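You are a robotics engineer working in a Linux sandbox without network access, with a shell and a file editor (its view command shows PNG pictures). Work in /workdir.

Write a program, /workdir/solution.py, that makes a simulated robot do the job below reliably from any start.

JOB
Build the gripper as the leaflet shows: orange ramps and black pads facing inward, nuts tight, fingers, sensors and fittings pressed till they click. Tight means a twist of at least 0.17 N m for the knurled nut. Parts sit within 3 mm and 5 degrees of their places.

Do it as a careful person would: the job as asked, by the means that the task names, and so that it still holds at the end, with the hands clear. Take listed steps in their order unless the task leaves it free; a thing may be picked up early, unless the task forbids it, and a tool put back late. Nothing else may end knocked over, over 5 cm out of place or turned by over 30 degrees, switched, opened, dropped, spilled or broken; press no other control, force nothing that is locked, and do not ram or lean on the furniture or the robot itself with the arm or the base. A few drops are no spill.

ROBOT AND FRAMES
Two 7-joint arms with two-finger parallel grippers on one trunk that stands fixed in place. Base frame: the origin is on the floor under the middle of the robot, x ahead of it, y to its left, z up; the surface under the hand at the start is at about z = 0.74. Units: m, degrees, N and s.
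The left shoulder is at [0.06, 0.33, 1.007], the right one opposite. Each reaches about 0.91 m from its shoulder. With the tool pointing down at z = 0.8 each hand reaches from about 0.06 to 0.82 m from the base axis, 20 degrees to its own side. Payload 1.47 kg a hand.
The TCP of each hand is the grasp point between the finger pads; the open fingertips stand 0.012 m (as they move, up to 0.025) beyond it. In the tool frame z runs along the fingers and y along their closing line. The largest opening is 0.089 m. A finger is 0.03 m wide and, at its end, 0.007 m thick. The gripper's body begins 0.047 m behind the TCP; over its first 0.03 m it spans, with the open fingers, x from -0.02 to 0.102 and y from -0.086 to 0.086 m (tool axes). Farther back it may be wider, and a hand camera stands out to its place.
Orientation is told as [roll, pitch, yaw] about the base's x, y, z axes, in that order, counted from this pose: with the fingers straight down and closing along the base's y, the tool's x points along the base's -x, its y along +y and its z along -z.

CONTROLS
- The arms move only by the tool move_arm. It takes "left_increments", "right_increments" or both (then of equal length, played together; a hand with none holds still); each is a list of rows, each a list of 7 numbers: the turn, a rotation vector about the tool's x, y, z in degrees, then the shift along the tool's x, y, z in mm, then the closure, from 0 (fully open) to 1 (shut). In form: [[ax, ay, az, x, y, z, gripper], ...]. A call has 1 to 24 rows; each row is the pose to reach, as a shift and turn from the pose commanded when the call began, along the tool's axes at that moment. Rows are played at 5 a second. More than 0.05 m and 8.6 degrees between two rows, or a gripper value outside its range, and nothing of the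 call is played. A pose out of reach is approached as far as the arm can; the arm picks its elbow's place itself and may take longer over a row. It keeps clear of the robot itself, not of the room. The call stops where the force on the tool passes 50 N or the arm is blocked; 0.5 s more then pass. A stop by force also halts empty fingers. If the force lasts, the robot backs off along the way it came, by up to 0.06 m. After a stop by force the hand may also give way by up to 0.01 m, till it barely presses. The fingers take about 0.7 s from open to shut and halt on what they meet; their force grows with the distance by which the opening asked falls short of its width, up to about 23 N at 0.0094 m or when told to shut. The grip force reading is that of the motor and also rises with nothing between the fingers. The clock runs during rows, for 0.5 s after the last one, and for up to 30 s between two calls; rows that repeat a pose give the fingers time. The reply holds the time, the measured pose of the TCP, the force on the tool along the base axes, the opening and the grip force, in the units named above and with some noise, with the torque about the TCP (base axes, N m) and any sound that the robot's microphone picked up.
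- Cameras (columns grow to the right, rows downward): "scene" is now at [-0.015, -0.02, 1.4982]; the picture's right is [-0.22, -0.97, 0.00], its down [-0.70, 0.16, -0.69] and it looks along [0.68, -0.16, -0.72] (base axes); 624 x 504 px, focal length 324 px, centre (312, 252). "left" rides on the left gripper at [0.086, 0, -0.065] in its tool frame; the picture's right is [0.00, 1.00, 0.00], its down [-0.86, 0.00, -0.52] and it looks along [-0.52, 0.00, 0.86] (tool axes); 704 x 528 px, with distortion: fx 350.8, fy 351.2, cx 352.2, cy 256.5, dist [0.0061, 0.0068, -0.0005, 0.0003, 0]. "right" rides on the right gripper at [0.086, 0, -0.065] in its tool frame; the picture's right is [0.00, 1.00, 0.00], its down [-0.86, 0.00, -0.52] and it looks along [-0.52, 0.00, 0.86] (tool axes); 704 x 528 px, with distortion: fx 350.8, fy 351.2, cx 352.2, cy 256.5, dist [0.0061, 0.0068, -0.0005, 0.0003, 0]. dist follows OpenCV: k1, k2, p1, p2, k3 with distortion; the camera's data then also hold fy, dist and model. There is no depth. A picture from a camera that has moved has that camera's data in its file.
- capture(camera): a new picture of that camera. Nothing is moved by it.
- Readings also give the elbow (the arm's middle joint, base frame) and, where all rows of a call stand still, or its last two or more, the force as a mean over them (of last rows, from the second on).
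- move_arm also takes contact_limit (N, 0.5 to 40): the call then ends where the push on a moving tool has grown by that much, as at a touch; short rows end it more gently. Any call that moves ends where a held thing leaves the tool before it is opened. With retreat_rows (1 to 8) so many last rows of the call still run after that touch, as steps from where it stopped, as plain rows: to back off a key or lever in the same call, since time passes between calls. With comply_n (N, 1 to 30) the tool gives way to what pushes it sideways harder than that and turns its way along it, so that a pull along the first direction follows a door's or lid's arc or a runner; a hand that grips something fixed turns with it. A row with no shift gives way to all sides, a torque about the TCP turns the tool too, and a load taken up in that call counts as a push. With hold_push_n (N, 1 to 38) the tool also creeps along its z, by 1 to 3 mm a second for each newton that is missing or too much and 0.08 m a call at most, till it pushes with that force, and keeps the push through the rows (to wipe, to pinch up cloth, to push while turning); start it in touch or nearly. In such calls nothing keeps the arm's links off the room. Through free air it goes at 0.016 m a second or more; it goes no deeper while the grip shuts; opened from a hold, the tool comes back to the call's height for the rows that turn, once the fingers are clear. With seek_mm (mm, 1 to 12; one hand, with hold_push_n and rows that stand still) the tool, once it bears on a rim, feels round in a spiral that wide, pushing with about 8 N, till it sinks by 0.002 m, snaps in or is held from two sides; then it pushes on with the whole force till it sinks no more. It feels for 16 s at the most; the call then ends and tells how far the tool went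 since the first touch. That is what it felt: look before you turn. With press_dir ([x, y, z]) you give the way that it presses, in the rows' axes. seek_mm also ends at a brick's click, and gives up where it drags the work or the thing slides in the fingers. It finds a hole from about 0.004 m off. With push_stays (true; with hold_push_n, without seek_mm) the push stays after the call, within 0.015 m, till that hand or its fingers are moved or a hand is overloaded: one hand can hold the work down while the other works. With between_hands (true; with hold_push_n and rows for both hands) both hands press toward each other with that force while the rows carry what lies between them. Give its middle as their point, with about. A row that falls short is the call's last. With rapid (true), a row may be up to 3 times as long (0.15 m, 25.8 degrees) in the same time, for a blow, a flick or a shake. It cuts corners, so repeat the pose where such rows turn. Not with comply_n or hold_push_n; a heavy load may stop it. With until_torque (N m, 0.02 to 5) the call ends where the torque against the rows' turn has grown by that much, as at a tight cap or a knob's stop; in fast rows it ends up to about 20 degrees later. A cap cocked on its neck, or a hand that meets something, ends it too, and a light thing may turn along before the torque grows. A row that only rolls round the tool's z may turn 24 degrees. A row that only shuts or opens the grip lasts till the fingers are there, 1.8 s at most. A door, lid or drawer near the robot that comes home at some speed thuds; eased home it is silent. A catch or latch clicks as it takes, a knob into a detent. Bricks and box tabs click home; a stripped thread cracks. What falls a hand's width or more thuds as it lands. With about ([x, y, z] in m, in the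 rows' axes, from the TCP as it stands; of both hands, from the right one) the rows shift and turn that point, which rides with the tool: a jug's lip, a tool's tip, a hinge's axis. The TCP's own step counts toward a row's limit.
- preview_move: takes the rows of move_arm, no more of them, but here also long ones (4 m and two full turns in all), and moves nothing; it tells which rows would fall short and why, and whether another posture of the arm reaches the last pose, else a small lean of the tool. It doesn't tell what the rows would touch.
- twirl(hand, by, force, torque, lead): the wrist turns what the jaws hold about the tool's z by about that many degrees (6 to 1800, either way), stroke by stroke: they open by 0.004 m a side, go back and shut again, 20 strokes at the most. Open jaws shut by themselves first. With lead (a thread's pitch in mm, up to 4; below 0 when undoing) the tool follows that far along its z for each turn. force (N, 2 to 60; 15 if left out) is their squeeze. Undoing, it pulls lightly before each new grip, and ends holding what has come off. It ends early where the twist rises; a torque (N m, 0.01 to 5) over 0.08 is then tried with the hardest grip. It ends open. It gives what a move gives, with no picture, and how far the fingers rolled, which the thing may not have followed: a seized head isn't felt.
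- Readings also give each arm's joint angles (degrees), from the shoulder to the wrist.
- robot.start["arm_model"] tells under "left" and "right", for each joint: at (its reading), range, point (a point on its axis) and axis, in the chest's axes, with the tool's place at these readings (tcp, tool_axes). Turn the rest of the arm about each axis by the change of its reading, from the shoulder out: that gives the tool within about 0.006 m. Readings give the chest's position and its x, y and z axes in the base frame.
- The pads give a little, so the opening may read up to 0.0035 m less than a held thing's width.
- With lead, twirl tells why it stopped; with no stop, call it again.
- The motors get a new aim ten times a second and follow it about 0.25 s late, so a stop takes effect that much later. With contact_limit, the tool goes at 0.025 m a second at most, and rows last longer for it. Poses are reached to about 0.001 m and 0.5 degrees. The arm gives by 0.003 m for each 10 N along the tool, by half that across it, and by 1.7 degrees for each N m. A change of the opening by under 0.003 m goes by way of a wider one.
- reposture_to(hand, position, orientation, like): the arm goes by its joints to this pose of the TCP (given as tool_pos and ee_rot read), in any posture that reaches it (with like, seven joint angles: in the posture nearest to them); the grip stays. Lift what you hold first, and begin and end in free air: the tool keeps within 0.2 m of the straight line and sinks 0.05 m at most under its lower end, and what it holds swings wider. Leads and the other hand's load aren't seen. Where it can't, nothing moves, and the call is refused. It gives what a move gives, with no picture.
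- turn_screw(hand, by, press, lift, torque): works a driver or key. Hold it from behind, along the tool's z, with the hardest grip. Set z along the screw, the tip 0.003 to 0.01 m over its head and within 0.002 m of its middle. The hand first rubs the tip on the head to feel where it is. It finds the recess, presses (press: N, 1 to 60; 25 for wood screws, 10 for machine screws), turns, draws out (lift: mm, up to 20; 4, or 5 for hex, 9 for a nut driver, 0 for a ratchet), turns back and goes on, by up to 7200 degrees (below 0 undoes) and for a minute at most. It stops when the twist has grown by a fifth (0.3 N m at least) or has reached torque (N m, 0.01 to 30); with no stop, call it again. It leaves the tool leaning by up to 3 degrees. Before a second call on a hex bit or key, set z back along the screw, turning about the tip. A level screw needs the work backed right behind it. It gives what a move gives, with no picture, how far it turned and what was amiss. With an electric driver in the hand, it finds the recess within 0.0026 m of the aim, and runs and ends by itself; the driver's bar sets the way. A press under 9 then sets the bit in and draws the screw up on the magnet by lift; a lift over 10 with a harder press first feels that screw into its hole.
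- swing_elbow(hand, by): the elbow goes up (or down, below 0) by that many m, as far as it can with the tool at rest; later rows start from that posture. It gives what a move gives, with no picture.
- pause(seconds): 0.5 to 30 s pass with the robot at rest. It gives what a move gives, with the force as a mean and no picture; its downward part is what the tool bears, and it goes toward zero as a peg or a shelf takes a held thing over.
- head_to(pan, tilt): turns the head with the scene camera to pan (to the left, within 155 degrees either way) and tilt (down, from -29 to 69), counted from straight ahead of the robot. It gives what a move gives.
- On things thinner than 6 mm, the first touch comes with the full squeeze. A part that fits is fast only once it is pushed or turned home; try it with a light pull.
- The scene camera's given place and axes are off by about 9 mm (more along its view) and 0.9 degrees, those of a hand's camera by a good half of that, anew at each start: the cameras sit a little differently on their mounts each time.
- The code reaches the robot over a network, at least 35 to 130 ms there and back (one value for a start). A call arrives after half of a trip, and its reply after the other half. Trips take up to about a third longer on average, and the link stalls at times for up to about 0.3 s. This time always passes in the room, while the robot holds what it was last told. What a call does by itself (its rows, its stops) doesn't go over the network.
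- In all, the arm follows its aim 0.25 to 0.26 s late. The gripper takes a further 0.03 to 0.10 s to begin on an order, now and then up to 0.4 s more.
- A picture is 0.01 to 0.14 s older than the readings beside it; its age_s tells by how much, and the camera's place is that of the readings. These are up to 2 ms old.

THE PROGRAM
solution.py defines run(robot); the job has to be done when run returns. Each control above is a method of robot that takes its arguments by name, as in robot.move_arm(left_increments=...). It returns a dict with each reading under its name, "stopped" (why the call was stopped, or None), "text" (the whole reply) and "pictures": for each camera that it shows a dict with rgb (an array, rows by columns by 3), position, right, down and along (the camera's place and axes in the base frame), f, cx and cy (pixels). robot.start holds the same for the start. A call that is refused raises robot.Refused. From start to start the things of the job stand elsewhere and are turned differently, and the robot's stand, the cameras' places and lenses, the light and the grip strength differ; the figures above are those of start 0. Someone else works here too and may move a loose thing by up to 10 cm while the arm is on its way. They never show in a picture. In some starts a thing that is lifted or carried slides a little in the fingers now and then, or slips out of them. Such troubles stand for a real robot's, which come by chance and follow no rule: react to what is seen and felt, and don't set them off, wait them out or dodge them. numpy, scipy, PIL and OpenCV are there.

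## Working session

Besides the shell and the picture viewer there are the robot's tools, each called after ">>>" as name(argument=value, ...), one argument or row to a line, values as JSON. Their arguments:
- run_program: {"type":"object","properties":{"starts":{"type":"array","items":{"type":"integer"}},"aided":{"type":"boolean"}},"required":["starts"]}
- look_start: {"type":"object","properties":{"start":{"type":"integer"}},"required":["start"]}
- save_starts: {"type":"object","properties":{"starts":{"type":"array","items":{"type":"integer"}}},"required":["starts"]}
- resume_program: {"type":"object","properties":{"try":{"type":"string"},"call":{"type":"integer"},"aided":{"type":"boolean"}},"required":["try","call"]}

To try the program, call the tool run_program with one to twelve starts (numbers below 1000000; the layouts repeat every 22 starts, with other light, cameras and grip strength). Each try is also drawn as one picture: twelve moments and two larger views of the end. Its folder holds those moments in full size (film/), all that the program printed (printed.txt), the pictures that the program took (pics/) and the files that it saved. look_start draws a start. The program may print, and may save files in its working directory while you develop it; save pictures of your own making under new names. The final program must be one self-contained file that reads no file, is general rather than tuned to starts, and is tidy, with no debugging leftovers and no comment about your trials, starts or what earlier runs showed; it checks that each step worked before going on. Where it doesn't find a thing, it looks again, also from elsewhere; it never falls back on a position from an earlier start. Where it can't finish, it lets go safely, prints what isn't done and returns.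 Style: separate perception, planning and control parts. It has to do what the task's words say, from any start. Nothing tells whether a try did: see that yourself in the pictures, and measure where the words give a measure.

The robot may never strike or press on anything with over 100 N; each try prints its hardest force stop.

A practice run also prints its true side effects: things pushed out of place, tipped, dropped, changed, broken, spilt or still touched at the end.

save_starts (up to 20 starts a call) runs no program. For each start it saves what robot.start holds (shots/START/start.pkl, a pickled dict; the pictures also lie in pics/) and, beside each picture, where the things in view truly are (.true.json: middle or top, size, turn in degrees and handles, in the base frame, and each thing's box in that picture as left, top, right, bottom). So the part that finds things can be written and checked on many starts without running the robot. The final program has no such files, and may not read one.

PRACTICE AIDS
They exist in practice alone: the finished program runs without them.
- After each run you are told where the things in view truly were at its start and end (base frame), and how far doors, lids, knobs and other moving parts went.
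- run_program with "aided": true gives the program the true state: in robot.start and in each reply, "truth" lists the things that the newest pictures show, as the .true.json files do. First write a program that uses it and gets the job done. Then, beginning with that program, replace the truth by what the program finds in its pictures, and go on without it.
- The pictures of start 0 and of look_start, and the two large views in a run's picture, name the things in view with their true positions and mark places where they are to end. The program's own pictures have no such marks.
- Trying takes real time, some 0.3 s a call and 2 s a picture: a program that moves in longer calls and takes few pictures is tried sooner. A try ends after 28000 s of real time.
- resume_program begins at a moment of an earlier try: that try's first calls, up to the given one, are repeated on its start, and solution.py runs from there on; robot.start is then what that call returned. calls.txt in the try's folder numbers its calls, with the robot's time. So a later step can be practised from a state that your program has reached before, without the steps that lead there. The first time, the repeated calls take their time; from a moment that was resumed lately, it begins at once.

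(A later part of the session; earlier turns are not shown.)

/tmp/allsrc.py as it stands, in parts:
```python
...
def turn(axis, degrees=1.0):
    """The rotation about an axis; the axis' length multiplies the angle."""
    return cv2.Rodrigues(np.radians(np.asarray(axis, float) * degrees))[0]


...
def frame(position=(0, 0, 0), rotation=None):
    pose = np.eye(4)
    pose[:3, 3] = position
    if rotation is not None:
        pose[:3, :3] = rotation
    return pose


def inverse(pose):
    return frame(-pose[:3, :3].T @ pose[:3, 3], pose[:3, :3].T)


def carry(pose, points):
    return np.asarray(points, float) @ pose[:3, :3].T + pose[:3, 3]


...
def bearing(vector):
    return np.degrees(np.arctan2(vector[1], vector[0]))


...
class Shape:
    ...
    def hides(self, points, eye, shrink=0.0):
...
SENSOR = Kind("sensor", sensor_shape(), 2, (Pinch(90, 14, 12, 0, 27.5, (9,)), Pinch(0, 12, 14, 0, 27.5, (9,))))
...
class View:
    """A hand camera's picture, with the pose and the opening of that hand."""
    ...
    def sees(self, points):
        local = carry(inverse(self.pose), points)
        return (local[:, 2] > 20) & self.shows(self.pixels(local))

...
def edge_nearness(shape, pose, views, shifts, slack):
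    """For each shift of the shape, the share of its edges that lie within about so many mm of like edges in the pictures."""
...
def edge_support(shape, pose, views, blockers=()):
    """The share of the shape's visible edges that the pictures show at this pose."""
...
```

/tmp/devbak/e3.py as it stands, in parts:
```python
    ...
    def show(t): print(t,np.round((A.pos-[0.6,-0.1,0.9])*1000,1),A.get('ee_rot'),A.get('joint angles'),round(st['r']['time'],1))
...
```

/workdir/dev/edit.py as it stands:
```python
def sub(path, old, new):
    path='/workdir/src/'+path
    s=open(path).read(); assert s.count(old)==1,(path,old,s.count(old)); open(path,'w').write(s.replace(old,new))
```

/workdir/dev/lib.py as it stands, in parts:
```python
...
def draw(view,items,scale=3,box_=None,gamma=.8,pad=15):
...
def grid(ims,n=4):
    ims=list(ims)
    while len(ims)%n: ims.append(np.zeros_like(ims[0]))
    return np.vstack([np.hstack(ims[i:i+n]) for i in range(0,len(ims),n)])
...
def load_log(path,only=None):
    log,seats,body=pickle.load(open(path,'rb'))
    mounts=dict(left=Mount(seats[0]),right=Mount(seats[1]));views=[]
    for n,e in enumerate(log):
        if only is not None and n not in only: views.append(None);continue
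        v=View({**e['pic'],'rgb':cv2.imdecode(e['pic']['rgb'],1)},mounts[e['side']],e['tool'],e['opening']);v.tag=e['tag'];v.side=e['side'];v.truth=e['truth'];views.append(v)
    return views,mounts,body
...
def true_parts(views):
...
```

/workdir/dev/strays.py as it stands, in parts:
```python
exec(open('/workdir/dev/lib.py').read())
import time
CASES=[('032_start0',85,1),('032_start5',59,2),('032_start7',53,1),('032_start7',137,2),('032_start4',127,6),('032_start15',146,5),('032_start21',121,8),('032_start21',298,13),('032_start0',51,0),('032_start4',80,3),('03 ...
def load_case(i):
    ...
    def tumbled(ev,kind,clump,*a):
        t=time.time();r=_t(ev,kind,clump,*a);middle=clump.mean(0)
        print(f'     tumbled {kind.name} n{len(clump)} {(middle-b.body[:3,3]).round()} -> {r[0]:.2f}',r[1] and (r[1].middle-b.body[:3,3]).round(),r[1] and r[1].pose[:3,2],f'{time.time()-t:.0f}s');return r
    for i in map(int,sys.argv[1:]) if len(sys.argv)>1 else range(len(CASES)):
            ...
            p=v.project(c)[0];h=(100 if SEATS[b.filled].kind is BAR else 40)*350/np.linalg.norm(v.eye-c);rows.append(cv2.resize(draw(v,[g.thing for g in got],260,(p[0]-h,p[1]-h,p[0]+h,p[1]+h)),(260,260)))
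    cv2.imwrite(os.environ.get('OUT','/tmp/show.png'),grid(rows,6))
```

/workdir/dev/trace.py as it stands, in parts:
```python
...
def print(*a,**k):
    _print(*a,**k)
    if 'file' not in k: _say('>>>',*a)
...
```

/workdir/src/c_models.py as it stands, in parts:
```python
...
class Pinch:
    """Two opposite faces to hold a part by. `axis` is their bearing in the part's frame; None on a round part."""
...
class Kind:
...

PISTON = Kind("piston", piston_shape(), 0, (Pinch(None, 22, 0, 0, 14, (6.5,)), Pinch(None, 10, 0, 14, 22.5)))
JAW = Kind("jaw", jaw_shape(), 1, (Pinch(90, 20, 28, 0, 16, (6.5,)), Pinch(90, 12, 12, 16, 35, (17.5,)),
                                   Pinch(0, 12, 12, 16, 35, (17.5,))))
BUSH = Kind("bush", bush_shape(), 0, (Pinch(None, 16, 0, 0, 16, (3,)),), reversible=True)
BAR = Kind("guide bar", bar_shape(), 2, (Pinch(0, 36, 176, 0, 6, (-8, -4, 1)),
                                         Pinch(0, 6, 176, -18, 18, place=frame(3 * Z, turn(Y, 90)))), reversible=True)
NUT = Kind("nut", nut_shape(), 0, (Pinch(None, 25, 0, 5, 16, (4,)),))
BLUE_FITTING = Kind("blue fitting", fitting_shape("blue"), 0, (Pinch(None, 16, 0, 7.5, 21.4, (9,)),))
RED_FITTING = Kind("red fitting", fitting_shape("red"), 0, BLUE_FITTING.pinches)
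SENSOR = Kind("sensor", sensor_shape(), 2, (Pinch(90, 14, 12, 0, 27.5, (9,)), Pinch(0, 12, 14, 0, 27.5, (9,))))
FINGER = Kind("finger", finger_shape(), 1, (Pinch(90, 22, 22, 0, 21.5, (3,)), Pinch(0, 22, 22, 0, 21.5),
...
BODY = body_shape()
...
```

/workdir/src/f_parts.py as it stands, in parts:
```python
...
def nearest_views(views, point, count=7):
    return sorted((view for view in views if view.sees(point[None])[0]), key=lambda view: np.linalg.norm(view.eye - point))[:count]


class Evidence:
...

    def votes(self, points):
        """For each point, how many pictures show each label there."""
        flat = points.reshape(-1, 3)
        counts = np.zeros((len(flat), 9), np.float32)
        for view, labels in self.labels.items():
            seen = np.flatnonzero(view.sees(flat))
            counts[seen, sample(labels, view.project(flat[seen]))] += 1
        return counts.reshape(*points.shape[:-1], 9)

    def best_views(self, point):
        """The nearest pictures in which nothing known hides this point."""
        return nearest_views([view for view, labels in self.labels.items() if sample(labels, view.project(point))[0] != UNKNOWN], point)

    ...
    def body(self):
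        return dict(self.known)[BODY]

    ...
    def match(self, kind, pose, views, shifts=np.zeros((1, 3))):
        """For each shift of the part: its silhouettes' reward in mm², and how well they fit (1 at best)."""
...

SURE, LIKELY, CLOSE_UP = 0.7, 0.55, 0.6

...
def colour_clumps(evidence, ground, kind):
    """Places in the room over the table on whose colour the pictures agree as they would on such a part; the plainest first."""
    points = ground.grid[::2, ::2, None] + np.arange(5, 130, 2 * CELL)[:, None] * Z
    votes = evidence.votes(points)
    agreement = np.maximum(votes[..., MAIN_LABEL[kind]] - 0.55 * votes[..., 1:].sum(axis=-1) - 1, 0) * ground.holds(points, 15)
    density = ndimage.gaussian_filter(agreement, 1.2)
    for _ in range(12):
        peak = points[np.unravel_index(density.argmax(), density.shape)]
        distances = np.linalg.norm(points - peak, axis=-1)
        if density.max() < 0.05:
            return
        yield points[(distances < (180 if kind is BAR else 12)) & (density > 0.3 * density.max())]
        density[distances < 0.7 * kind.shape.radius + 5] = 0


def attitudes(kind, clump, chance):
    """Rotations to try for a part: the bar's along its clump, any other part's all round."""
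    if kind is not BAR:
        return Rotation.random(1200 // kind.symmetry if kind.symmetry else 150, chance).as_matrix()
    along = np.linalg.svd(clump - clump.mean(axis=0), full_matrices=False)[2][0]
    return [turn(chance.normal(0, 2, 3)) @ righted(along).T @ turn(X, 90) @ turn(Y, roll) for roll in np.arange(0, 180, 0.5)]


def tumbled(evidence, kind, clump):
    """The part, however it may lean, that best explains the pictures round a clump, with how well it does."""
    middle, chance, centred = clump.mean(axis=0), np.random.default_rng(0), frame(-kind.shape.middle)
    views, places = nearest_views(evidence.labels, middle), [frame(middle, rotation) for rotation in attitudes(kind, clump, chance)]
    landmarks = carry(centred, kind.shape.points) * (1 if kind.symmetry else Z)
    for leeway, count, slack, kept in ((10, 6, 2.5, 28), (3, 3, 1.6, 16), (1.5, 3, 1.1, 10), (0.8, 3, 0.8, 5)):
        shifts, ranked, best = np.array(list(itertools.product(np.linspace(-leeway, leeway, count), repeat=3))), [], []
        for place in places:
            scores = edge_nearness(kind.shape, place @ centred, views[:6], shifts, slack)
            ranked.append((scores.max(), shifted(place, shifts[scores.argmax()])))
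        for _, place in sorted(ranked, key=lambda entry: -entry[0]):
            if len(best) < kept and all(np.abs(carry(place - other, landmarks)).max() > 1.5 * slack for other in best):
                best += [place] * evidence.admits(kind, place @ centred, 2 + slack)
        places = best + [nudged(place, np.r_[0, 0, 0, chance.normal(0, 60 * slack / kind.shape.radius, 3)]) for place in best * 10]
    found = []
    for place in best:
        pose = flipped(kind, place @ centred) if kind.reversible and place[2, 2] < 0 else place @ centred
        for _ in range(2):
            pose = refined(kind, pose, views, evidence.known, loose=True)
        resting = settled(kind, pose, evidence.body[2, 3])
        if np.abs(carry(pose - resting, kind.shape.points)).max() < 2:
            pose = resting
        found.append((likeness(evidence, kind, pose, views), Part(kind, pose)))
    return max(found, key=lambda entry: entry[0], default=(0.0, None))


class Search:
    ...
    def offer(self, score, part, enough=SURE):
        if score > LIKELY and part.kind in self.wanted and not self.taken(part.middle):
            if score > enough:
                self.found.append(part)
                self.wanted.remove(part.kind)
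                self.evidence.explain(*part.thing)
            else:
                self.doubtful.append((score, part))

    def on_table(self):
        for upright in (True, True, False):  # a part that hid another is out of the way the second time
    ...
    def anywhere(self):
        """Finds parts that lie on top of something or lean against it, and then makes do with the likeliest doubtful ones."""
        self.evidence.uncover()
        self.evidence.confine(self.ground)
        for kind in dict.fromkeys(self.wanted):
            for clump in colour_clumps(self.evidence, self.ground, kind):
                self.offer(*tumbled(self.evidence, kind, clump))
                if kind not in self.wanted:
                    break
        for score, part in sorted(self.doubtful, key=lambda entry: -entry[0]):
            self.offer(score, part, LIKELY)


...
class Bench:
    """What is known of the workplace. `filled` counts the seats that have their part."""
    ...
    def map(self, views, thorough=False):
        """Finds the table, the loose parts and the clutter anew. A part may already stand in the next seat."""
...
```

```bash
cd /workdir && python - <<'EOF'
exec(open('dev/edit.py').read())
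sub('c_models.py','''PISTON = Kind(''','''def endwise(length, across, breadth=None):
    """The pinch between a part's foot and its top."""
    return Pinch(0, length, breadth or across, -across / 2, across / 2, place=frame(length / 2 * Z, turn(Y, 90)))


PISTON = Kind(''')
sub('c_models.py','''(Pinch(0, 36, 176, 0, 6, (-8, -4, 1)),
                                         Pinch(0, 6, 176, -18, 18, place=frame(3 * Z, turn(Y, 90)))), reversible=True)''','''(Pinch(0, 36, 176, 0, 6, (-8, -4, 1)), endwise(6, 36, 176)), reversible=True)''')
sub('c_models.py','(Pinch(None, 16, 0, 0, 16, (3,)),)','(Pinch(None, 16, 0, 0, 16, (3,)), endwise(16, 12))')
sub('c_models.py','(Pinch(None, 25, 0, 5, 16, (4,)),)','(Pinch(None, 25, 0, 5, 16, (4,)), endwise(16, 12))')
sub('c_models.py','(Pinch(None, 16, 0, 7.5, 21.4, (9,)),)','(Pinch(None, 16, 0, 7.5, 21.4, (9,)), endwise(26, 10))')
sub('c_models.py','Pinch(0, 12, 14, 0, 27.5, (9,))))','Pinch(0, 12, 14, 0, 27.5, (9,)), endwise(28, 12)))')
sub('f_parts.py','''    def votes(self, points):
        """For each point, how many pictures show each label there."""
        flat = points.reshape(-1, 3)
        counts = np.zeros((len(flat), 9), np.float32)
        for view, labels in self.labels.items():
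            seen = np.flatnonzero(view.sees(flat))
''','''    def in_sight(self, view, points):
        """Which points the picture shows past the body and the bar."""
        seen = view.sees(points)
        for shape, pose in self.known:
            if shape in (BODY, BAR.shape):
                seen[seen] = ~shape.hides(carry(inverse(pose), points[seen]), carry(inverse(pose), view.eye), 1.0)
        return seen

    def votes(self, points, in_sight=View.sees):
        """For each point, how many pictures show each label there."""
        flat = points.reshape(-1, 3)
        counts = np.zeros((len(flat), 9), np.float32)
        for view, labels in self.labels.items():
            seen = np.flatnonzero(in_sight(view, flat))
''')
sub('f_parts.py','''    votes = evidence.votes(points)
    agreement''','''    votes = evidence.votes(points, evidence.in_sight)
    agreement''')
sub('f_parts.py','''    views, places = nearest_views(evidence.labels, middle), [frame(middle, rotation) for rotation in attitudes(kind, clump, chance)]
''','''    views = nearest_views([view for view in evidence.labels if evidence.in_sight(view, clump).mean() > 0.6], middle)
    places = [frame(middle, rotation) for rotation in attitudes(kind, clump, chance)]
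''')
sub('f_parts.py','''            else:
                self.doubtful.append((score, part))
''','''            elif np.linalg.norm(part.middle - self.evidence.body[:3, 3]) < 130:
                self.doubtful.append((score, part))
''')
sub('f_parts.py','SURE, LIKELY, CLOSE_UP = 0.7, 0.55, 0.6','SURE, LIKELY, CLOSE_UP = 0.7, 0.6, 0.6')
sub('f_parts.py','and then makes do with the likeliest doubtful ones."""','and then takes doubtful ones that the body may partly hide."""')
s=open('dev/strays.py').read()
s=s.replace("('032_start15',108,4)]","('032_start15',108,4),('033_start5',229,8),('033_start5',257,8),('033_start5',285,8),('033_start5',313,8),('033_start0',70,1)]")
open('dev/strays.py','w').write(s)
EOF
(OUT=/tmp/show2.png python dev/strays.py 11 12 13 14 15 > /tmp/a.txt 2>&1 &) ; timeout 570 python dev/strays.py 0 4 5 6 7 8 > /tmp/b.txt 2>&1; cat /tmp/a.txt /tmp/b.txt
```

```text
11 ('033_start5', 229, 8) [(array([-31.9,  -1.8,  53.2]), 174.0, 72)]
     tumbled blue fitting n56 [-30.  -5.  55.] -> 0.88 [-32.  -2.  54.] [ 0.38 -0.87  0.3 ] 5s
   missing [] got [('blue fitting', array([0.3, 0. , 0.4]), 72)] 32s
12 ('033_start5', 257, 8) [(array([-31.9,  -1.8,  53.2]), 174.0, 72)]
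     tumbled blue fitting n56 [-30.  -5.  55.] -> 0.00 [-39. -20.  56.] [-0.32 -0.13 -0.94] 6s
     tumbled blue fitting n57 [ -10. -365.   30.] -> -0.06 [ -16. -368.   40.] [ 0.02 -0.71  0.7 ] 5s
     tumbled blue fitting n39 [  65. -375.    8.] -> 0.09 [  59. -370.   12.] [ 0.08  0.41 -0.91] 4s
     tumbled blue fitting n41 [  60. -370.   22.] -> 0.09 [  59. -370.   12.] [ 0.09  0.41 -0.91] 4s
     tumbled blue fitting n39 [ -10. -370.   12.] -> 0.03 [  -6. -366.   13.] [ 0.92 -0.23 -0.31] 4s
     tumbled blue fitting n39 [  60. -365.   38.] -> -0.03 [  70. -367.   39.] [ 0.03 -0.84  0.54] 4s
     tumbled blue fitting n30 [  66. -388.   21.] -> 0.24 [  73. -379.   32.] [-0.01  0.84 -0.54] 4s
     tumbled blue fitting n38 [ -10. -388.   20.] -> -0.06 [  -5. -378.   29.] [ 0.01 -0.85  0.52] 4s
     tumbled blue fitting n15 [  72. -394.    6.] -> -0.07 [  80. -381.   13.] [-0.28 -0.84  0.48] 4s
     tumbled blue fitting n14 [  -4. -388.    5.] -> -0.04 [  -4. -381.   23.] [ 0.   -0.87  0.49] 4s
     tumbled blue fitting n25 [  78. -368.   26.] -> 0.09 [  72. -367.   34.] [ 0.11 -0.96  0.24] 4s
     tumbled blue fitting n32 [ -20. -354.   41.] -> -0.04 [  -4. -367.   41.] [ 0.03 -0.7   0.72] 4s
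   missing ['blue fitting'] got [] 73s
13 ('033_start5', 285, 8) [(array([-31.9,  -1.8,  53.2]), 174.0, 72)]
     tumbled blue fitting n55 [-30.  -5.  55.] -> 0.00 [-40. -20.  53.] [-0.   -0.17 -0.99] 5s
     tumbled blue fitting n52 [  65. -375.   11.] -> 0.00 [  59. -366.   10.] [ 0.25 -0.48 -0.84] 5s
     tumbled blue fitting n39 [  65. -370.   28.] -> 0.22 [  73. -379.   32.] [-0.01  0.85 -0.52] 4s
     tumbled blue fitting n57 [ -10. -365.   25.] -> 0.00 [ -17. -369.    9.] [ 0.19 -0.69 -0.7 ] 4s
     tumbled blue fitting n36 [ -16. -371.    9.] -> 0.17 [ -17. -368.   13.] [ 0.12  0.77 -0.62] 3s
     tumbled blue fitting n36 [  55. -358.   37.] -> 0.10 [  68. -375.   36.] [ 0.9  -0.28 -0.33] 4s
     tumbled blue fitting n24 [  71. -392.    8.] -> -0.04 [  73. -377.   30.] [ 0.03 -0.86  0.51] 4s
     tumbled blue fitting n26 [  70. -388.   27.] -> 0.09 [  66. -376.   35.] [ 0.98 -0.17 -0.09] 4s
     tumbled blue fitting n25 [  54. -359.   14.] -> 0.12 [  58. -364.   15.] [-0.98  0.01 -0.2 ] 4s
     tumbled blue fitting n31 [ -15. -383.   26.] -> -0.04 [  -4. -380.   24.] [ 0.   -0.87  0.5 ] 6s
     tumbled blue fitting n35 [ -10. -359.   42.] -> 0.03 [  -4. -366.   35.] [ 0.08 -0.97  0.24] 4s
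     tumbled blue fitting n24 [  -9. -388.    9.] -> 0.00 [ -15. -369.    8.] [-0.91 -0.02 -0.42] 3s
   missing ['blue fitting'] got [] 72s
14 ('033_start5', 313, 8) [(array([-31.9,  -1.8,  53.2]), 174.0, 72)]
     tumbled blue fitting n56 [-30.  -5.  55.] -> 0.88 [-32.  -2.  54.] [ 0.39 -0.87  0.31] 6s
   missing [] got [('blue fitting', array([0.3, 0.1, 0.5]), 72)] 31s
15 ('033_start0', 70, 1) [(array([ 0.1, 23.2, 72.2]), 92.0, 51)]
     tumbled jaw n35 [-149.   35.    8.] -> 0.25 [-147.   25.   15.] [-0.13 -0.92 -0.38] 17s
     tumbled jaw n19 [-148.    6.    7.] -> 0.24 [-157.    6.   17.] [ 0.83  0.01 -0.55] 16s
     tumbled jaw n21 [-150.  -19.    7.] -> 0.17 [-165.  -11.   10.] [-0.98 -0.02 -0.21] 14s
     tumbled jaw n50 [-145.  -50.   14.] -> 0.30 [-153.  -49.   21.] [ 0.45 -0.05 -0.89] 16s
     tumbled jaw n52 [ 0. 20. 84.] -> 0.75 [ 0. 23. 72.] [ 0.03 -0.78  0.62] 16s
   missing [] got [('jaw', array([ 0.1, -0.1, -0.3]), 52)] 136s
0 ('032_start0', 85, 1) [(array([-2. , 27.2, 73.9]), 115.0, 24)]
     tumbled jaw n31 [-149.  -20.    7.] -> 0.26 [-154.  -21.   20.] [ 0.83  0.   -0.55] 16s
     tumbled jaw n28 [-148.   11.    8.] -> 0.29 [-148.   25.   12.] [-0.12 -0.86 -0.5 ] 16s
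     tumbled jaw n24 [-149.   39.    8.] -> 0.24 [-146.   28.   18.] [-0.26  0.72 -0.64] 16s
     tumbled jaw n45 [-145.  -51.   11.] -> 0.11 [-154.  -49.   12.] [ 0.99  0.1  -0.06] 17s
     tumbled jaw n57 [ 0. 35. 70.] -> 0.91 [-2. 27. 74.] [-0.23 -0.32  0.92] 20s
   missing [] got [('jaw', array([0.1, 0.2, 0.5]), 23)] 141s
4 ('032_start4', 127, 6) [(array([-3. , 61.3, 81.7]), 72.0, 0)]
     tumbled nut n57 [-5. 60. 85.] -> 0.88 [-4. 61. 82.] [ 0.   -0.01  1.  ] 4s
   missing [] got [('nut', array([-0.5,  0.1,  0.4]), 1)] 36s
5 ('032_start15', 146, 5) [(array([-32. ,  -8.8,  62.1]), -90.0, 113)]
     tumbled guide bar n1106 [-32.  -8.  64.] -> 0.91 [-32.  -8.  62.] [ 0.92 -0.    0.39] 8s
   missing [] got [('guide bar', array([ 0.2,  0.5, -0.4]), 67)] 37s
6 ('032_start21', 121, 8) [(array([-45. ,  39.3,  57.2]), -1.0, 0)]
     tumbled blue fitting n57 [-45.  40.  60.] -> 0.82 [-45.  39.  57.] [0.01 0.   1.  ] 5s
     tumbled sensor n36 [ -70. -239.    8.] -> 0.61 [ -69. -240.   14.] [0. 0. 1.] 7s
     tumbled sensor n31 [ -70. -236.   26.] -> 0.81 [ -69. -239.   14.] [-0.  0.  1.] 10s
   missing [] got [('blue fitting', array([-0.4, -0.4,  0. ]), 0)] 56s
7 ('032_start21', 298, 13) [(array([ -5. , -41.7, 103.2]), -92.0, 25)]
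     tumbled finger n57 [ -5. -50.  85.] -> 0.84 [ -5. -42. 103.] [-0.09  0.41  0.91] 16s
   missing [] got [('finger', array([-0.3, -0.5, -0.2]), 25)] 50s
8 ('032_start0', 51, 0) [(array([ 4. , 11.2, 68.9]), -161.0, 0)]
     tumbled piston n55 [ 5. 10. 65.] -> 0.85 [ 4. 12. 68.] [0.01 0.03 1.  ] 5s
   missing [] got [('piston', array([ 0.2,  0.3, -0.7]), 2)] 33s
```

```bash
cd /workdir && python - <<'EOF'
exec(open('dev/edit.py').read())
sub('f_parts.py','''            scores = edge_nearness(kind.shape, place @ centred, views[:6], shifts, slack)
''','''            scores = edge_nearness(kind.shape, place @ centred, views[:6], shifts, slack)
            scores += 0.3 * np.minimum(evidence.match(kind, place @ centred, views[:4], shifts)[1], 1)
''')
EOF
cat > /tmp/t2.py <<'EOF'
exec(open('/workdir/dev/lib.py').read())
_i=identify;ims=[]
def identify(ev,spot,kinds,upright,*a):
    r=_i(ev,spot,kinds,upright,*a)
    if SENSOR in kinds:
        print((spot-body[:3,3]).round(),f'{r[0]:.2f}',r[1] and ((r[1].middle-body[:3,3]).round(),r[1].pose[:3,2],bearing(r[1].pose[:,0])),upright)
        if r[1] and not ims or r[0]<.7 and len(ims)<12:
            vs=ev.best_views(spot+8*Z);print('  edge',edge_support(SENSOR.shape,r[1].pose,vs,ev.known),'sil',ev.match(SENSOR,r[1].pose,vs)[1])
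            ims.extend(cv2.resize(draw(v,[r[1].thing],260,pad=25),(260,260)) for v in vs[:6])
    return r
views,mounts,body=load_log('/workdir/runs/032_start21/log.pkl',range(3,19));vs=[v for v in views if v]
b=Bench(body);b.map(vs);print([(k.name,(carry(P,k.shape.middle)-body[:3,3]).round(),bearing(P[:,0])) for k,P,t in true_parts(vs) if k is SENSOR])
cv2.imwrite('/tmp/show.png',grid(ims,6))
EOF
(OUT=/tmp/show2.png python dev/strays.py 12 13 2 3 4 7 > /tmp/a.txt 2>&1 &) ; python /tmp/t2.py
```

```text
[ 45. 120.   0.] 0.87 (array([ 44., 120.,  14.]), array([0., 0., 1.]), np.float64(143.00996731485844)) True
  edge 0.8991374962123824 sil [0.84]
[ -69. -240.    0.] 0.63 (array([ -69., -240.,   14.]), array([-0.,  0.,  1.]), np.float64(18.34834507703641)) True
  edge 0.7875446041842947 sil [0.48]
[ -69. -240.    0.] 0.63 (array([ -69., -240.,   14.]), array([-0.,  0.,  1.]), np.float64(18.34834507703641)) True
[ -69. -240.    0.] 0.58 (array([ -69., -239.,   14.]), array([ 0., -0., -1.]), np.float64(18.416981166411983)) False
[('sensor', array([ 44., 119.,  14.]), np.float64(-37.0)), ('sensor', array([ -69., -240.,   14.]), np.float64(-163.0))]
```

View /tmp/show.png

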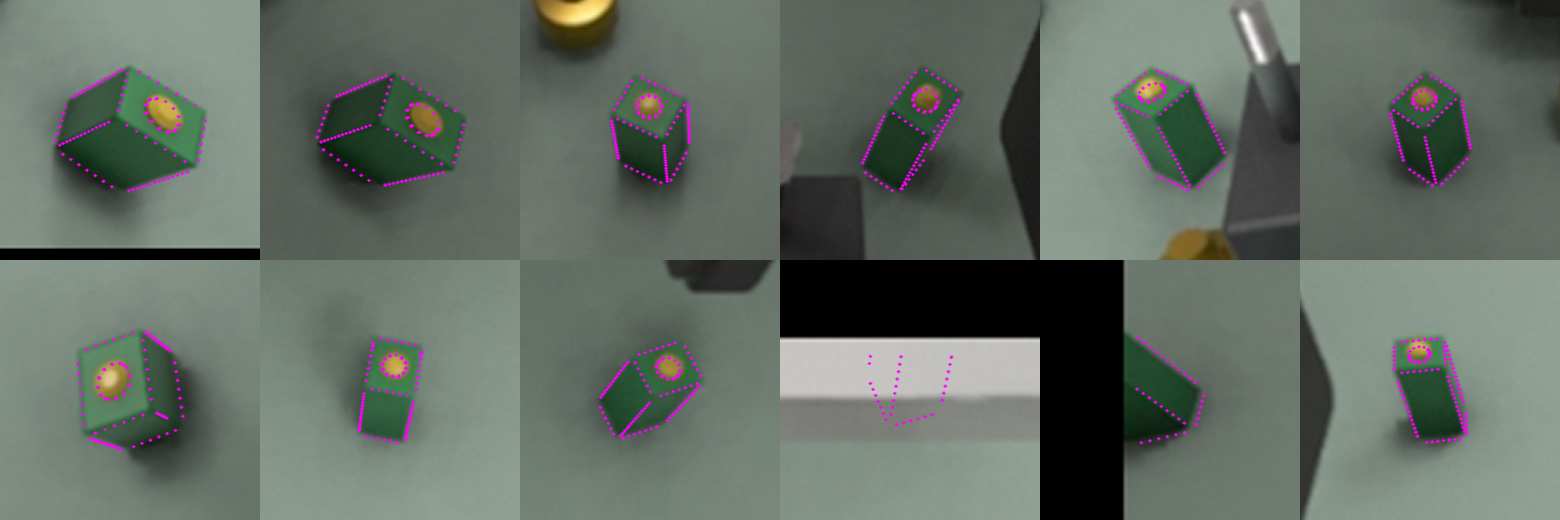

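```bash
cd /workdir && cat /tmp/a.txt; ls; wc -l src/*; cat build.sh
```

```text
12 ('033_start5', 257, 8) [(array([-31.9,  -1.8,  53.2]), 174.0, 72)]
     tumbled blue fitting n56 [-30.  -5.  55.] -> 0.87 [-32.  -2.  54.] [ 0.39 -0.87  0.3 ] 9s
   missing [] got [('blue fitting', array([0.2, 0.1, 0.3]), 73)] 27s
build.sh
dev
layout_stats.py
pics
runs
shots
solution.py
src
start0
v
    18 src/a_head.py
   222 src/b_geometry.py
   220 src/c_models.py
   200 src/d_vision.py
    89 src/e_body.py
   532 src/f_parts.py
   125 src/g_space.py
   339 src/h_plan.py
   232 src/i_control.py
   345 src/j_job.py
  2322 total
#!/bin/bash
# build.sh [extra files]: concatenates src/*.py and the extras into solution.py
cd /workdir; cat src/*.py "$@" > solution.py; python -c "import ast;ast.parse(open('solution.py').read())"; wc -l solution.py
```

```bash
cd /workdir && cat src/a_head.py src/b_geometry.py src/c_models.py
```

```text
"""Builds the parallel gripper of the leaflet with a two-armed robot.

Parts of this file: geometry, models of the kit, perception, planning, control, and the job itself.
Lengths are in mm and angles in degrees, except where the robot is called.
"""
import contextlib
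import functools
import itertools
import re
from dataclasses import dataclass, field, replace

import cv2
import numpy as np
from scipy import ndimage
from scipy.optimize import least_squares
from scipy.spatial import ConvexHull
from scipy.spatial.transform import Rotation


# ======================================================================================================================
# Geometry
# ======================================================================================================================

X, Y, Z = np.eye(3)


def unit(v):
    v = np.asarray(v, float)
    return v / np.maximum(np.linalg.norm(v, axis=-1, keepdims=True), 1e-12)


def turn(axis, degrees=1.0):
    """The rotation about an axis; the axis' length multiplies the angle."""
    return cv2.Rodrigues(np.radians(np.asarray(axis, float) * degrees))[0]


def turn_vector(rotation):
    return Rotation.from_matrix(rotation).as_rotvec(degrees=True)


def frame(position=(0, 0, 0), rotation=None):
    pose = np.eye(4)
    pose[:3, 3] = position
    if rotation is not None:
        pose[:3, :3] = rotation
    return pose


def inverse(pose):
    return frame(-pose[:3, :3].T @ pose[:3, 3], pose[:3, :3].T)


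def carry(pose, points):
    return np.asarray(points, float) @ pose[:3, :3].T + pose[:3, 3]


def shifted(pose, by):
    return frame(pose[:3, 3] + by, pose[:3, :3])


def nudged(pose, step):
    """The pose shifted by step[:3] and turned about its own origin by step[3:], both in the outer axes."""
    return frame(pose[:3, 3] + step[:3], turn(step[3:]) @ pose[:3, :3])


def gap_between(a, b):
    """Distance and angle between two poses."""
    return np.linalg.norm(a[:3, 3] - b[:3, 3]), np.linalg.norm(turn_vector(a[:3, :3] @ b[:3, :3].T))


def blend(a, b, share):
    rotation = turn(turn_vector(b[:3, :3] @ a[:3, :3].T), share) @ a[:3, :3]
    return frame(a[:3, 3] + share * (b[:3, 3] - a[:3, 3]), rotation)


def angle_between(a, b):
    return np.degrees(np.arccos(np.clip(unit(a) @ unit(b), -1, 1)))


def bearing(vector):
    return np.degrees(np.arctan2(vector[1], vector[0]))


def wrapped(degrees, period=360.0):
    return (degrees + period / 2) % period - period / 2


DOWN = np.diag([-1.0, 1.0, -1.0])


def attitude(yaw, lean=(0, 0, 0)):
    """The tool's rotation: fingers down, turned by yaw, then leant by a level rotation vector."""
    return turn(lean) @ turn(Z, yaw) @ DOWN


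def lean_of(axis):
    """The level rotation vector that takes the vertical to this axis."""
    return unit(np.cross(Z, axis)) * angle_between(Z, axis)


def righted(way):
    """The least rotation after which this direction points up."""
    return turn(lean_of(way), -1) if way[2] > -0.9999 else turn(X, 180)


def yaw_and_lean(rotation):
    lean = lean_of(-rotation[:, 2])
    return bearing(-(turn(lean, -1) @ rotation)[:, 0]), lean


def circle_points(radius, z, x=0.0, y=0.0, count=20):
    angles = np.arange(count) * 2 * np.pi / count
    return np.c_[x + radius * np.cos(angles), y + radius * np.sin(angles), np.full(count, float(z))]


def rectangle_points(xs, ys, z):
    return np.array([(xs[0], ys[0], z), (xs[1], ys[0], z), (xs[1], ys[1], z), (xs[0], ys[1], z)], float)


class Solid:
    """A convex piece of a thing. A round one keeps (x, y, radius, low, high) in `drum`."""

    def __init__(self, points, colour="steel", drum=None):
        self.points, self.colour, self.drum = np.asarray(points, float), colour, drum
        hull, self.bounds = ConvexHull(self.points), (self.points.min(axis=0), self.points.max(axis=0))
        planes, self.volume = hull.equations, hull.volume
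        repeated = np.tril(planes[:, :3] @ planes[:, :3].T > 0.99999, -1).any(axis=1)
        self.planes = planes[~repeated]

    def corners(self):
        """The sharp edges, as pairs of points."""
        on = np.abs(self.points @ self.planes[:, :3].T + self.planes[:, 3]) < 0.01
        shared = np.triu(on.astype(int) @ on.T.astype(int), 1)
        return [(self.points[i], self.points[j]) for i, j in np.argwhere(shared >= 2)]

    def wires(self, spacing=2.5):
        """Points along the edges."""
        lines = [np.linspace(a, b, 2 + int(np.linalg.norm(a - b) / spacing))[1:-1] for a, b in self.corners()]
        return np.vstack([self.points] + lines)

    def distance(self, points):
        """A lower bound of the distance of points from the solid; below zero inside."""
        return (points @ self.planes[:, :3].T + self.planes[:, 3]).max(axis=-1)

    def entry(self, starts, ways, shrink=0.0):
        """Where the rays start + t * way, t from 0 to 1, enter the solid; infinite where they miss it."""
        depth = -(starts @ self.planes[:, :3].T + self.planes[:, 3] + shrink)
        rate = ways @ self.planes[:, :3].T
        rate[np.abs(rate) < 1e-9] = 1e-9
        t = depth / rate
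        enter, leave = np.where(rate < 0, t, 0).max(axis=1), np.where(rate > 0, t, 1).min(axis=1)
        return np.where(np.maximum(enter, 0) < np.minimum(leave, 1), enter, np.inf)


def box(xs, ys, zs, colour="steel"):
    return Solid(list(itertools.product(xs, ys, zs)), colour)


def drum(radius, zs, colour="steel", x=0.0, y=0.0):
    return Solid(np.vstack([circle_points(radius, z, x, y) for z in zs]), colour, (x, y, radius, *zs))


def both(value):
    return -value, value


def line_mark(a, b, spacing, bright=(0, 0, 0)):
    """Samples of a straight edge: rows of point, tangent and the way to its brighter side (zero if unknown)."""
    count = max(1, int(round(np.linalg.norm(b - a) / spacing)))
    share = 0.08 + 0.84 * (np.arange(count)[:, None] + 0.5) / count
    return np.c_[a + share * (b - a), np.tile(unit(b - a), (count, 1)), np.tile(bright, (count, 1))]


def circle_mark(radius, z, x=0.0, y=0.0, spacing=2.0, brighter_outside=0):
    points = circle_points(radius, z, x, y, max(12, int(2 * np.pi * radius / spacing)))
    outward = unit(points - (x, y, z))
    return np.c_[points, np.cross(Z, outward), brighter_outside * outward]


def rectangle_marks(xs, ys, z, spacing=2.0, brighter_outside=0):
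    corners = rectangle_points(sorted(xs), sorted(ys), z)
    sides = zip(corners, np.roll(corners, -1, axis=0))
    return [line_mark(a, b, spacing, brighter_outside * np.cross(unit(b - a), Z)) for a, b in sides]


class Shape:
    """A rigid thing: convex solids, and the edges by which it is known in a picture."""

    def __init__(self, solids, marks=(), outlined=None, spacing=2.0):
        self.solids, self.spacing = list(solids), spacing
        outlined = self.solids if outlined is None else outlined
        self.drums = [solid.drum for solid in outlined if solid.drum]
        self.marks = list(marks)
        for solid in outlined:
            if solid.drum:
                x, y, radius, *heights = solid.drum
                self.marks += [circle_mark(radius, z, x, y, spacing) for z in heights]
            else:
                self.marks += [line_mark(a, b, spacing) for a, b in solid.corners() if np.linalg.norm(a - b) > 3.5]
        self.samples = np.vstack(self.marks) if self.marks else np.zeros((0, 9))
        self.points = np.vstack([solid.points for solid in self.solids])
        self.wires = np.vstack([solid.wires() for solid in self.solids])
        self.middle = (self.points.min(axis=0) + self.points.max(axis=0)) / 2
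        self.mass_centre = np.average([solid.points.mean(axis=0) for solid in self.solids], 0, [solid.volume for solid in self.solids])
        self.radius = np.linalg.norm(self.points - self.middle, axis=1).max()

    def edges(self, eye):
        """The edge samples that an eye at this point sees, with the flanks of round pieces."""
        samples = [self.samples]
        for x, y, radius, low, high in self.drums:
            distance = np.hypot(eye[0] - x, eye[1] - y)
            if distance > 1.5 * radius:
                for angle in np.arctan2(eye[1] - y, eye[0] - x) + np.array(both(np.arccos(radius / distance))):
                    foot = np.array([x + radius * np.cos(angle), y + radius * np.sin(angle), low])
                    samples.append(line_mark(foot, foot + (high - low) * Z, self.spacing))
        samples = np.vstack(samples)
        return samples[~self.hides(samples[:, :3], eye, 0.15)]

    def hides(self, points, eye, shrink=0.0):
        ways = eye - points
        hidden = np.zeros(len(points), bool)
        nearest = np.clip(((self.middle - points) * ways).sum(axis=1) / (ways * ways).sum(axis=1), 0, 1)
        near = np.linalg.norm(points + nearest[:, None] * ways - self.middle, axis=1) < self.radius - min(shrink, 0)
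        if near.any():
            for solid in self.solids:
                hidden[near] |= np.isfinite(solid.entry(points[near], ways[near], shrink))
        return hidden

    def distance(self, points):
        return np.min([solid.distance(points) for solid in self.solids], axis=0)

    def far_to_near(self, eye):
        """The solids in the order for painting: each one sits on a face of the solid that it touches."""
        order = [self.solids[0]]
        for solid in self.solids[1:]:
            centre = solid.points.mean(axis=0)
            host = min(order, key=lambda other: other.distance(centre))
            face = host.planes[(host.planes @ np.r_[centre, 1]).argmax()]
            order.insert(len(order) if face @ np.r_[eye, 1] > 0 else 0, solid)
        return order


# ======================================================================================================================
# Models of the kit and of the hand
# ======================================================================================================================

STUD_Y, JAW_Y, FITTING_Y, SENSOR_Y, SOCKET_X = 76.0, 32.0, 19.0, 56.0, -40.0
DECK, LEDGE, BAR_LEVEL, BAR_TOP, STUD_TOP = 52.0, 44.0, 68.0, 74.0, 86.0
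FULL_OPENING = 88.9


def body_shape():
    """The gripper body. Its origin is on the table under the piston; the sockets' ledge lies toward -x."""
    solids = [box((-64.5, 44.5), both(60), (0, 10.5)), drum(32, (10.5, 24), "black", x=-10),
              box(both(22), both(88), (24, DECK), "black"), box((-54, -22), both(72), (24, LEDGE), "black"),
              drum(13.8, (DECK, 57))]
    marks = [circle_mark(13.82, 57, brighter_outside=-1)]
    for side in (-1, 1):
        pocket, socket = side * JAW_Y + np.array(both(17.76)), side * SENSOR_Y + np.array(both(10.4))
        across = SOCKET_X + np.array(both(9.44))
        marks += rectangle_marks(both(13.46), pocket, 57, 2.5, -1) + rectangle_marks(across, socket, 51, 2.5, -1)
        marks.append(circle_mark(9.57, 51, SOCKET_X, side * FITTING_Y, brighter_outside=-1))
        solids += [box(both(13.46), pocket, (DECK, 57)), box(across, socket, (LEDGE, 51)),
                   drum(9.57, (LEDGE, 51), x=SOCKET_X, y=side * FITTING_Y), drum(3, (DECK, STUD_TOP), y=side * STUD_Y)]
    return Shape(solids, marks, outlined=[])


def leaflet_shape(foot, y_low, y_high, floor):
    """The room that a leaflet on its stand may take: it rises from its foot and leans back."""
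    side = ((foot, floor), (foot + 170, floor + 290), (foot + 250, floor + 290), (foot + 250, floor))
    return Shape([Solid([(x, y, z) for x, z in side for y in (y_low - 5, y_high + 5)])], outlined=[])


def piston_shape():
    return Shape([drum(11, (0, 14), "brass"), drum(5, (14, 22.8), "brass")])


def jaw_shape():
    """The ramp points along +x."""
    ramp = box((14, 19.6), both(6), (8, 16), "orange")
    tip = Solid(np.vstack([rectangle_points(both(6), both(6), 35), rectangle_points(both(4.35), both(4.35), 37)]))
    return Shape([box(both(14), both(10), (0, 16)), box(both(6), both(6), (16, 35)), tip, ramp])


def bush_shape():
    return Shape([drum(8, (0, 16), "yellow")], [circle_mark(3.33, z, brighter_outside=1) for z in (0, 16)])


def bar_shape():
    """Its length lies along y."""
    marks = [circle_mark(6.2, 6)]
    for side in (-1, 1):
        marks += [circle_mark(3.65, 6, y=side * STUD_Y)] + rectangle_marks(both(7.7), side * JAW_Y + np.array(both(7.7)), 6)
    return Shape([box(both(18), both(88), (0, 6), "blue")], marks, spacing=4)


def nut_shape():
    return Shape([drum(7, (0, 5)), drum(12.5, (5, 16))], [circle_mark(3.25, 16)])


def fitting_shape(colour):
    solids = [drum(6, (0, 7.5)), drum(7.9, (7.5, 21.4), colour), drum(6.7, (21.4, 26), colour)]
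    return Shape(solids, [circle_mark(2.85, 26, brighter_outside=1)], outlined=solids[1:])


def sensor_shape():
    """Its wider side lies along y."""
    return Shape([box(both(6), both(7), (0, 27.5), "green"), drum(2.9, (27.5, 28), "yellow")])


def finger_shape():
    """The pad looks along +x."""
    blade = Solid([(x, y, z) for x, z in ((-11, 21.5), (11, 21.5), (11, 52), (2.4, 52)) for y in both(9)], "white")
    return Shape([box(both(11), both(11), (0, 21.5), "white"), blade, box((11, 13), both(8), (32, 51), "black")])


@dataclass(frozen=True)
class Pinch:
    """Two opposite faces to hold a part by. `axis` is their bearing in the part's frame; None on a round part."""
    axis: float | None
    width: float
    breadth: float
    low: float
    high: float
    tips: tuple = ()  # the heights of the fingertips at which the part can be fitted, the best first
    place: np.ndarray = field(default_factory=frame)  # the frame that these measures count in, if not the part's own


@dataclass(frozen=True, eq=False)
class Kind:
    name: str
    shape: Shape
    symmetry: int  # how many turns about its axis look alike; 0 for a round part
    pinches: tuple
    reversible: bool = False  # whether it is the same upside down

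    def spun(self, way, toward=X):
        """The directions that are the same to the part as this one. On a round part they lie in line with `toward`."""
        spins = range(0, 360, 360 // self.symmetry) if self.symmetry else bearing(toward) - bearing(way) + np.array([0, 180])
        return [turn(Z, spin) @ way for spin in spins]

    def faces(self):
        """The normals of the convex hull's faces, and their distances from the centre of mass."""
        planes = Solid(self.shape.points).planes
        return planes[:, :3], -planes @ np.r_[self.shape.mass_centre, 1]

    def ups(self):
        """The directions of the part that point up when it rests on a table; its axis comes first."""
        normals, depths = self.faces
        slack = depths - depths[:, None] * (normals @ normals.T) + np.eye(len(normals))
        ups = []
        for up in sorted(-normals[slack.min(axis=1) > 0.02], key=lambda way: -way[2]):
            known = any(same @ up > 0.999 for other in ups for same in self.spun(other, up))
            if not known and not (self.reversible and up[2] < -0.1):
                ups.append(up)
        return ups

    def standing(self, rotation):
        """The pose with this rotation in which the part touches a table at the height of the origin, with its middle over that."""
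        middle = rotation @ self.shape.middle
        return frame((-middle[0], -middle[1], -(self.shape.points @ rotation[2]).min()), rotation)

    def rests(self):
        return [self.standing(righted(up)) for up in self.ups]


def endwise(length, across, breadth=None):
    """The pinch between a part's foot and its top."""
    return Pinch(0, length, breadth or across, -across / 2, across / 2, place=frame(length / 2 * Z, turn(Y, 90)))


PISTON = Kind("piston", piston_shape(), 0, (Pinch(None, 22, 0, 0, 14, (6.5,)), Pinch(None, 10, 0, 14, 22.5)))
JAW = Kind("jaw", jaw_shape(), 1, (Pinch(90, 20, 28, 0, 16, (6.5,)), Pinch(90, 12, 12, 16, 35, (17.5,)),
                                   Pinch(0, 12, 12, 16, 35, (17.5,))))
BUSH = Kind("bush", bush_shape(), 0, (Pinch(None, 16, 0, 0, 16, (3,)), endwise(16, 12)), reversible=True)
BAR = Kind("guide bar", bar_shape(), 2, (Pinch(0, 36, 176, 0, 6, (-8, -4, 1)), endwise(6, 36, 176)), reversible=True)
NUT = Kind("nut", nut_shape(), 0, (Pinch(None, 25, 0, 5, 16, (4,)), endwise(16, 12)))
BLUE_FITTING = Kind("blue fitting", fitting_shape("blue"), 0, (Pinch(None, 16, 0, 7.5, 21.4, (9,)), endwise(26, 10)))
RED_FITTING = Kind("red fitting", fitting_shape("red"), 0, BLUE_FITTING.pinches)
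SENSOR = Kind("sensor", sensor_shape(), 2, (Pinch(90, 14, 12, 0, 27.5, (9,)), Pinch(0, 12, 14, 0, 27.5, (9,)), endwise(28, 12)))
FINGER = Kind("finger", finger_shape(), 1, (Pinch(90, 22, 22, 0, 21.5, (3,)), Pinch(0, 22, 22, 0, 21.5),
                                            Pinch(90, 18, 22, 21.5, 52)))
KINDS = (PISTON, JAW, BUSH, BAR, NUT, BLUE_FITTING, RED_FITTING, SENSOR, FINGER)
BODY = body_shape()
SOCKET_FLOORS = [Solid(solid.points - (solid.points - solid.points.mean(axis=0)) * np.r_[8 / np.ptp(solid.points, axis=0)[:2], 0.98]
                       + np.ptp(solid.points[:, 2]) / 2 * Z, "black") for solid in BODY.solids[4:] if solid.bounds[1][2] < BAR_LEVEL]


@dataclass(frozen=True, eq=False)
class Seat:
    """Where a part belongs, in the body's frame."""
    name: str
    kind: Kind
    pose: np.ndarray
    depth: float  # the part first meets its counterpart this far above the seat
    fixing: str = "lay"


def leaflet_steps():
    """The seats in the leaflet's order. Left is the body's +y side."""
    def pair(kind, x, y, z, depth, fixing="lay", facing=0):
        return [Seat(f"{name} {kind.name}", kind, frame((x, side * y, z), turn(Z, -facing * side)), depth, fixing)
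                for name, side in (("left", 1), ("right", -1))]

    return (Seat("piston", PISTON, frame((0, 0, DECK)), 5),
            *pair(JAW, 0, JAW_Y, DECK, 7, facing=90),
            *pair(BUSH, 0, STUD_Y, DECK, STUD_TOP - DECK),
            Seat("guide bar", BAR, frame((0, 0, BAR_LEVEL)), 21),
            *pair(NUT, 0, STUD_Y, BAR_TOP, STUD_TOP - BAR_TOP, "screw"),
            Seat("blue fitting", BLUE_FITTING, frame((SOCKET_X, FITTING_Y, LEDGE)), 7, "click"),
            Seat("red fitting", RED_FITTING, frame((SOCKET_X, -FITTING_Y, LEDGE)), 7, "click"),
            *pair(SENSOR, SOCKET_X, SENSOR_Y, LEDGE, 7, "click"),
            *pair(FINGER, 0, JAW_Y, BAR_TOP + 1.2, 14, "click", facing=90))


SEATS = leaflet_steps()


def flipped(kind, pose):
    return pose @ frame(kind.shape.middle, turn(X, 180)) @ frame(-kind.shape.middle)


def settled(kind, pose, floor):
    """The pose in which a part comes to rest when it is let go on the table: it falls toward the face under its weight."""
    normals, depths = kind.faces
    under = normals[(normals @ pose[2, :3] / depths).argmin()]
    ups = [side * same for up in kind.ups for same in kind.spun(up, pose[2, :3]) for side in ((1, -1) if kind.reversible else (1,))]
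    up = min(ups, key=lambda way: way @ (under - 0.1 * pose[2, :3]))
    if kind.reversible and up[2] < -0.1:
        return settled(kind, flipped(kind, pose), floor)
    place = carry(pose, kind.shape.middle)
    return shifted(kind.standing(righted(pose[:3, :3] @ up) @ pose[:3, :3]), (*place[:2], floor))


def link_angle(opening):
    """The fingers swing on links 55 mm long; this is how far these lean outward."""
    return np.degrees(np.arcsin((opening / 2 - 9) / 55))


def fingertip(opening):
    """How far the fingertips stand beyond the TCP."""
    return 55 * np.cos(np.radians(link_angle(opening))) - 30.04


@functools.lru_cache(maxsize=None)
def hand_shape(opening):
    """The gripper with its camera, in the tool's frame. The two pads come first."""
    tip, half = fingertip(opening), opening / 2
    pad = [(x, y, z) for y in (half, half + 7) for x, z in
           ((-15, tip - 38), (15, tip - 38), (-15, tip - 2), (15, tip - 2), (-13, tip), (13, tip))]
    back = box(both(10), (half + 6, half + 13), (tip - 45, tip - 8)).points
    knuckle = np.array([(0, -2, 61), (0, 25, 48), (0, 30, 40), (0, 15, 5)]) @ turn(X, link_angle(opening)) + (0, 35, -85)
    links = [(x, y, z) for x in both(12.5) for y, z in ((half + 1, tip - 38), (half + 16, tip - 38), (10, -50), (10, -68), *knuckle[:, 1:])]
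    solids = [Solid(np.array(points) * (1, side, 1), "black") for points in (pad, back, links) for side in (-1, 1)]
    palm = Solid(np.vstack([rectangle_points(both(25), both(54), -47), rectangle_points(both(38), both(54), -120)]))
    solids += [palm, box((25, 110), both(22), (-100, -52)), box((-57, -25), both(16), (-125, -76)), drum(50, (-290, -120))]
    return Shape(solids, outlined=[])
```

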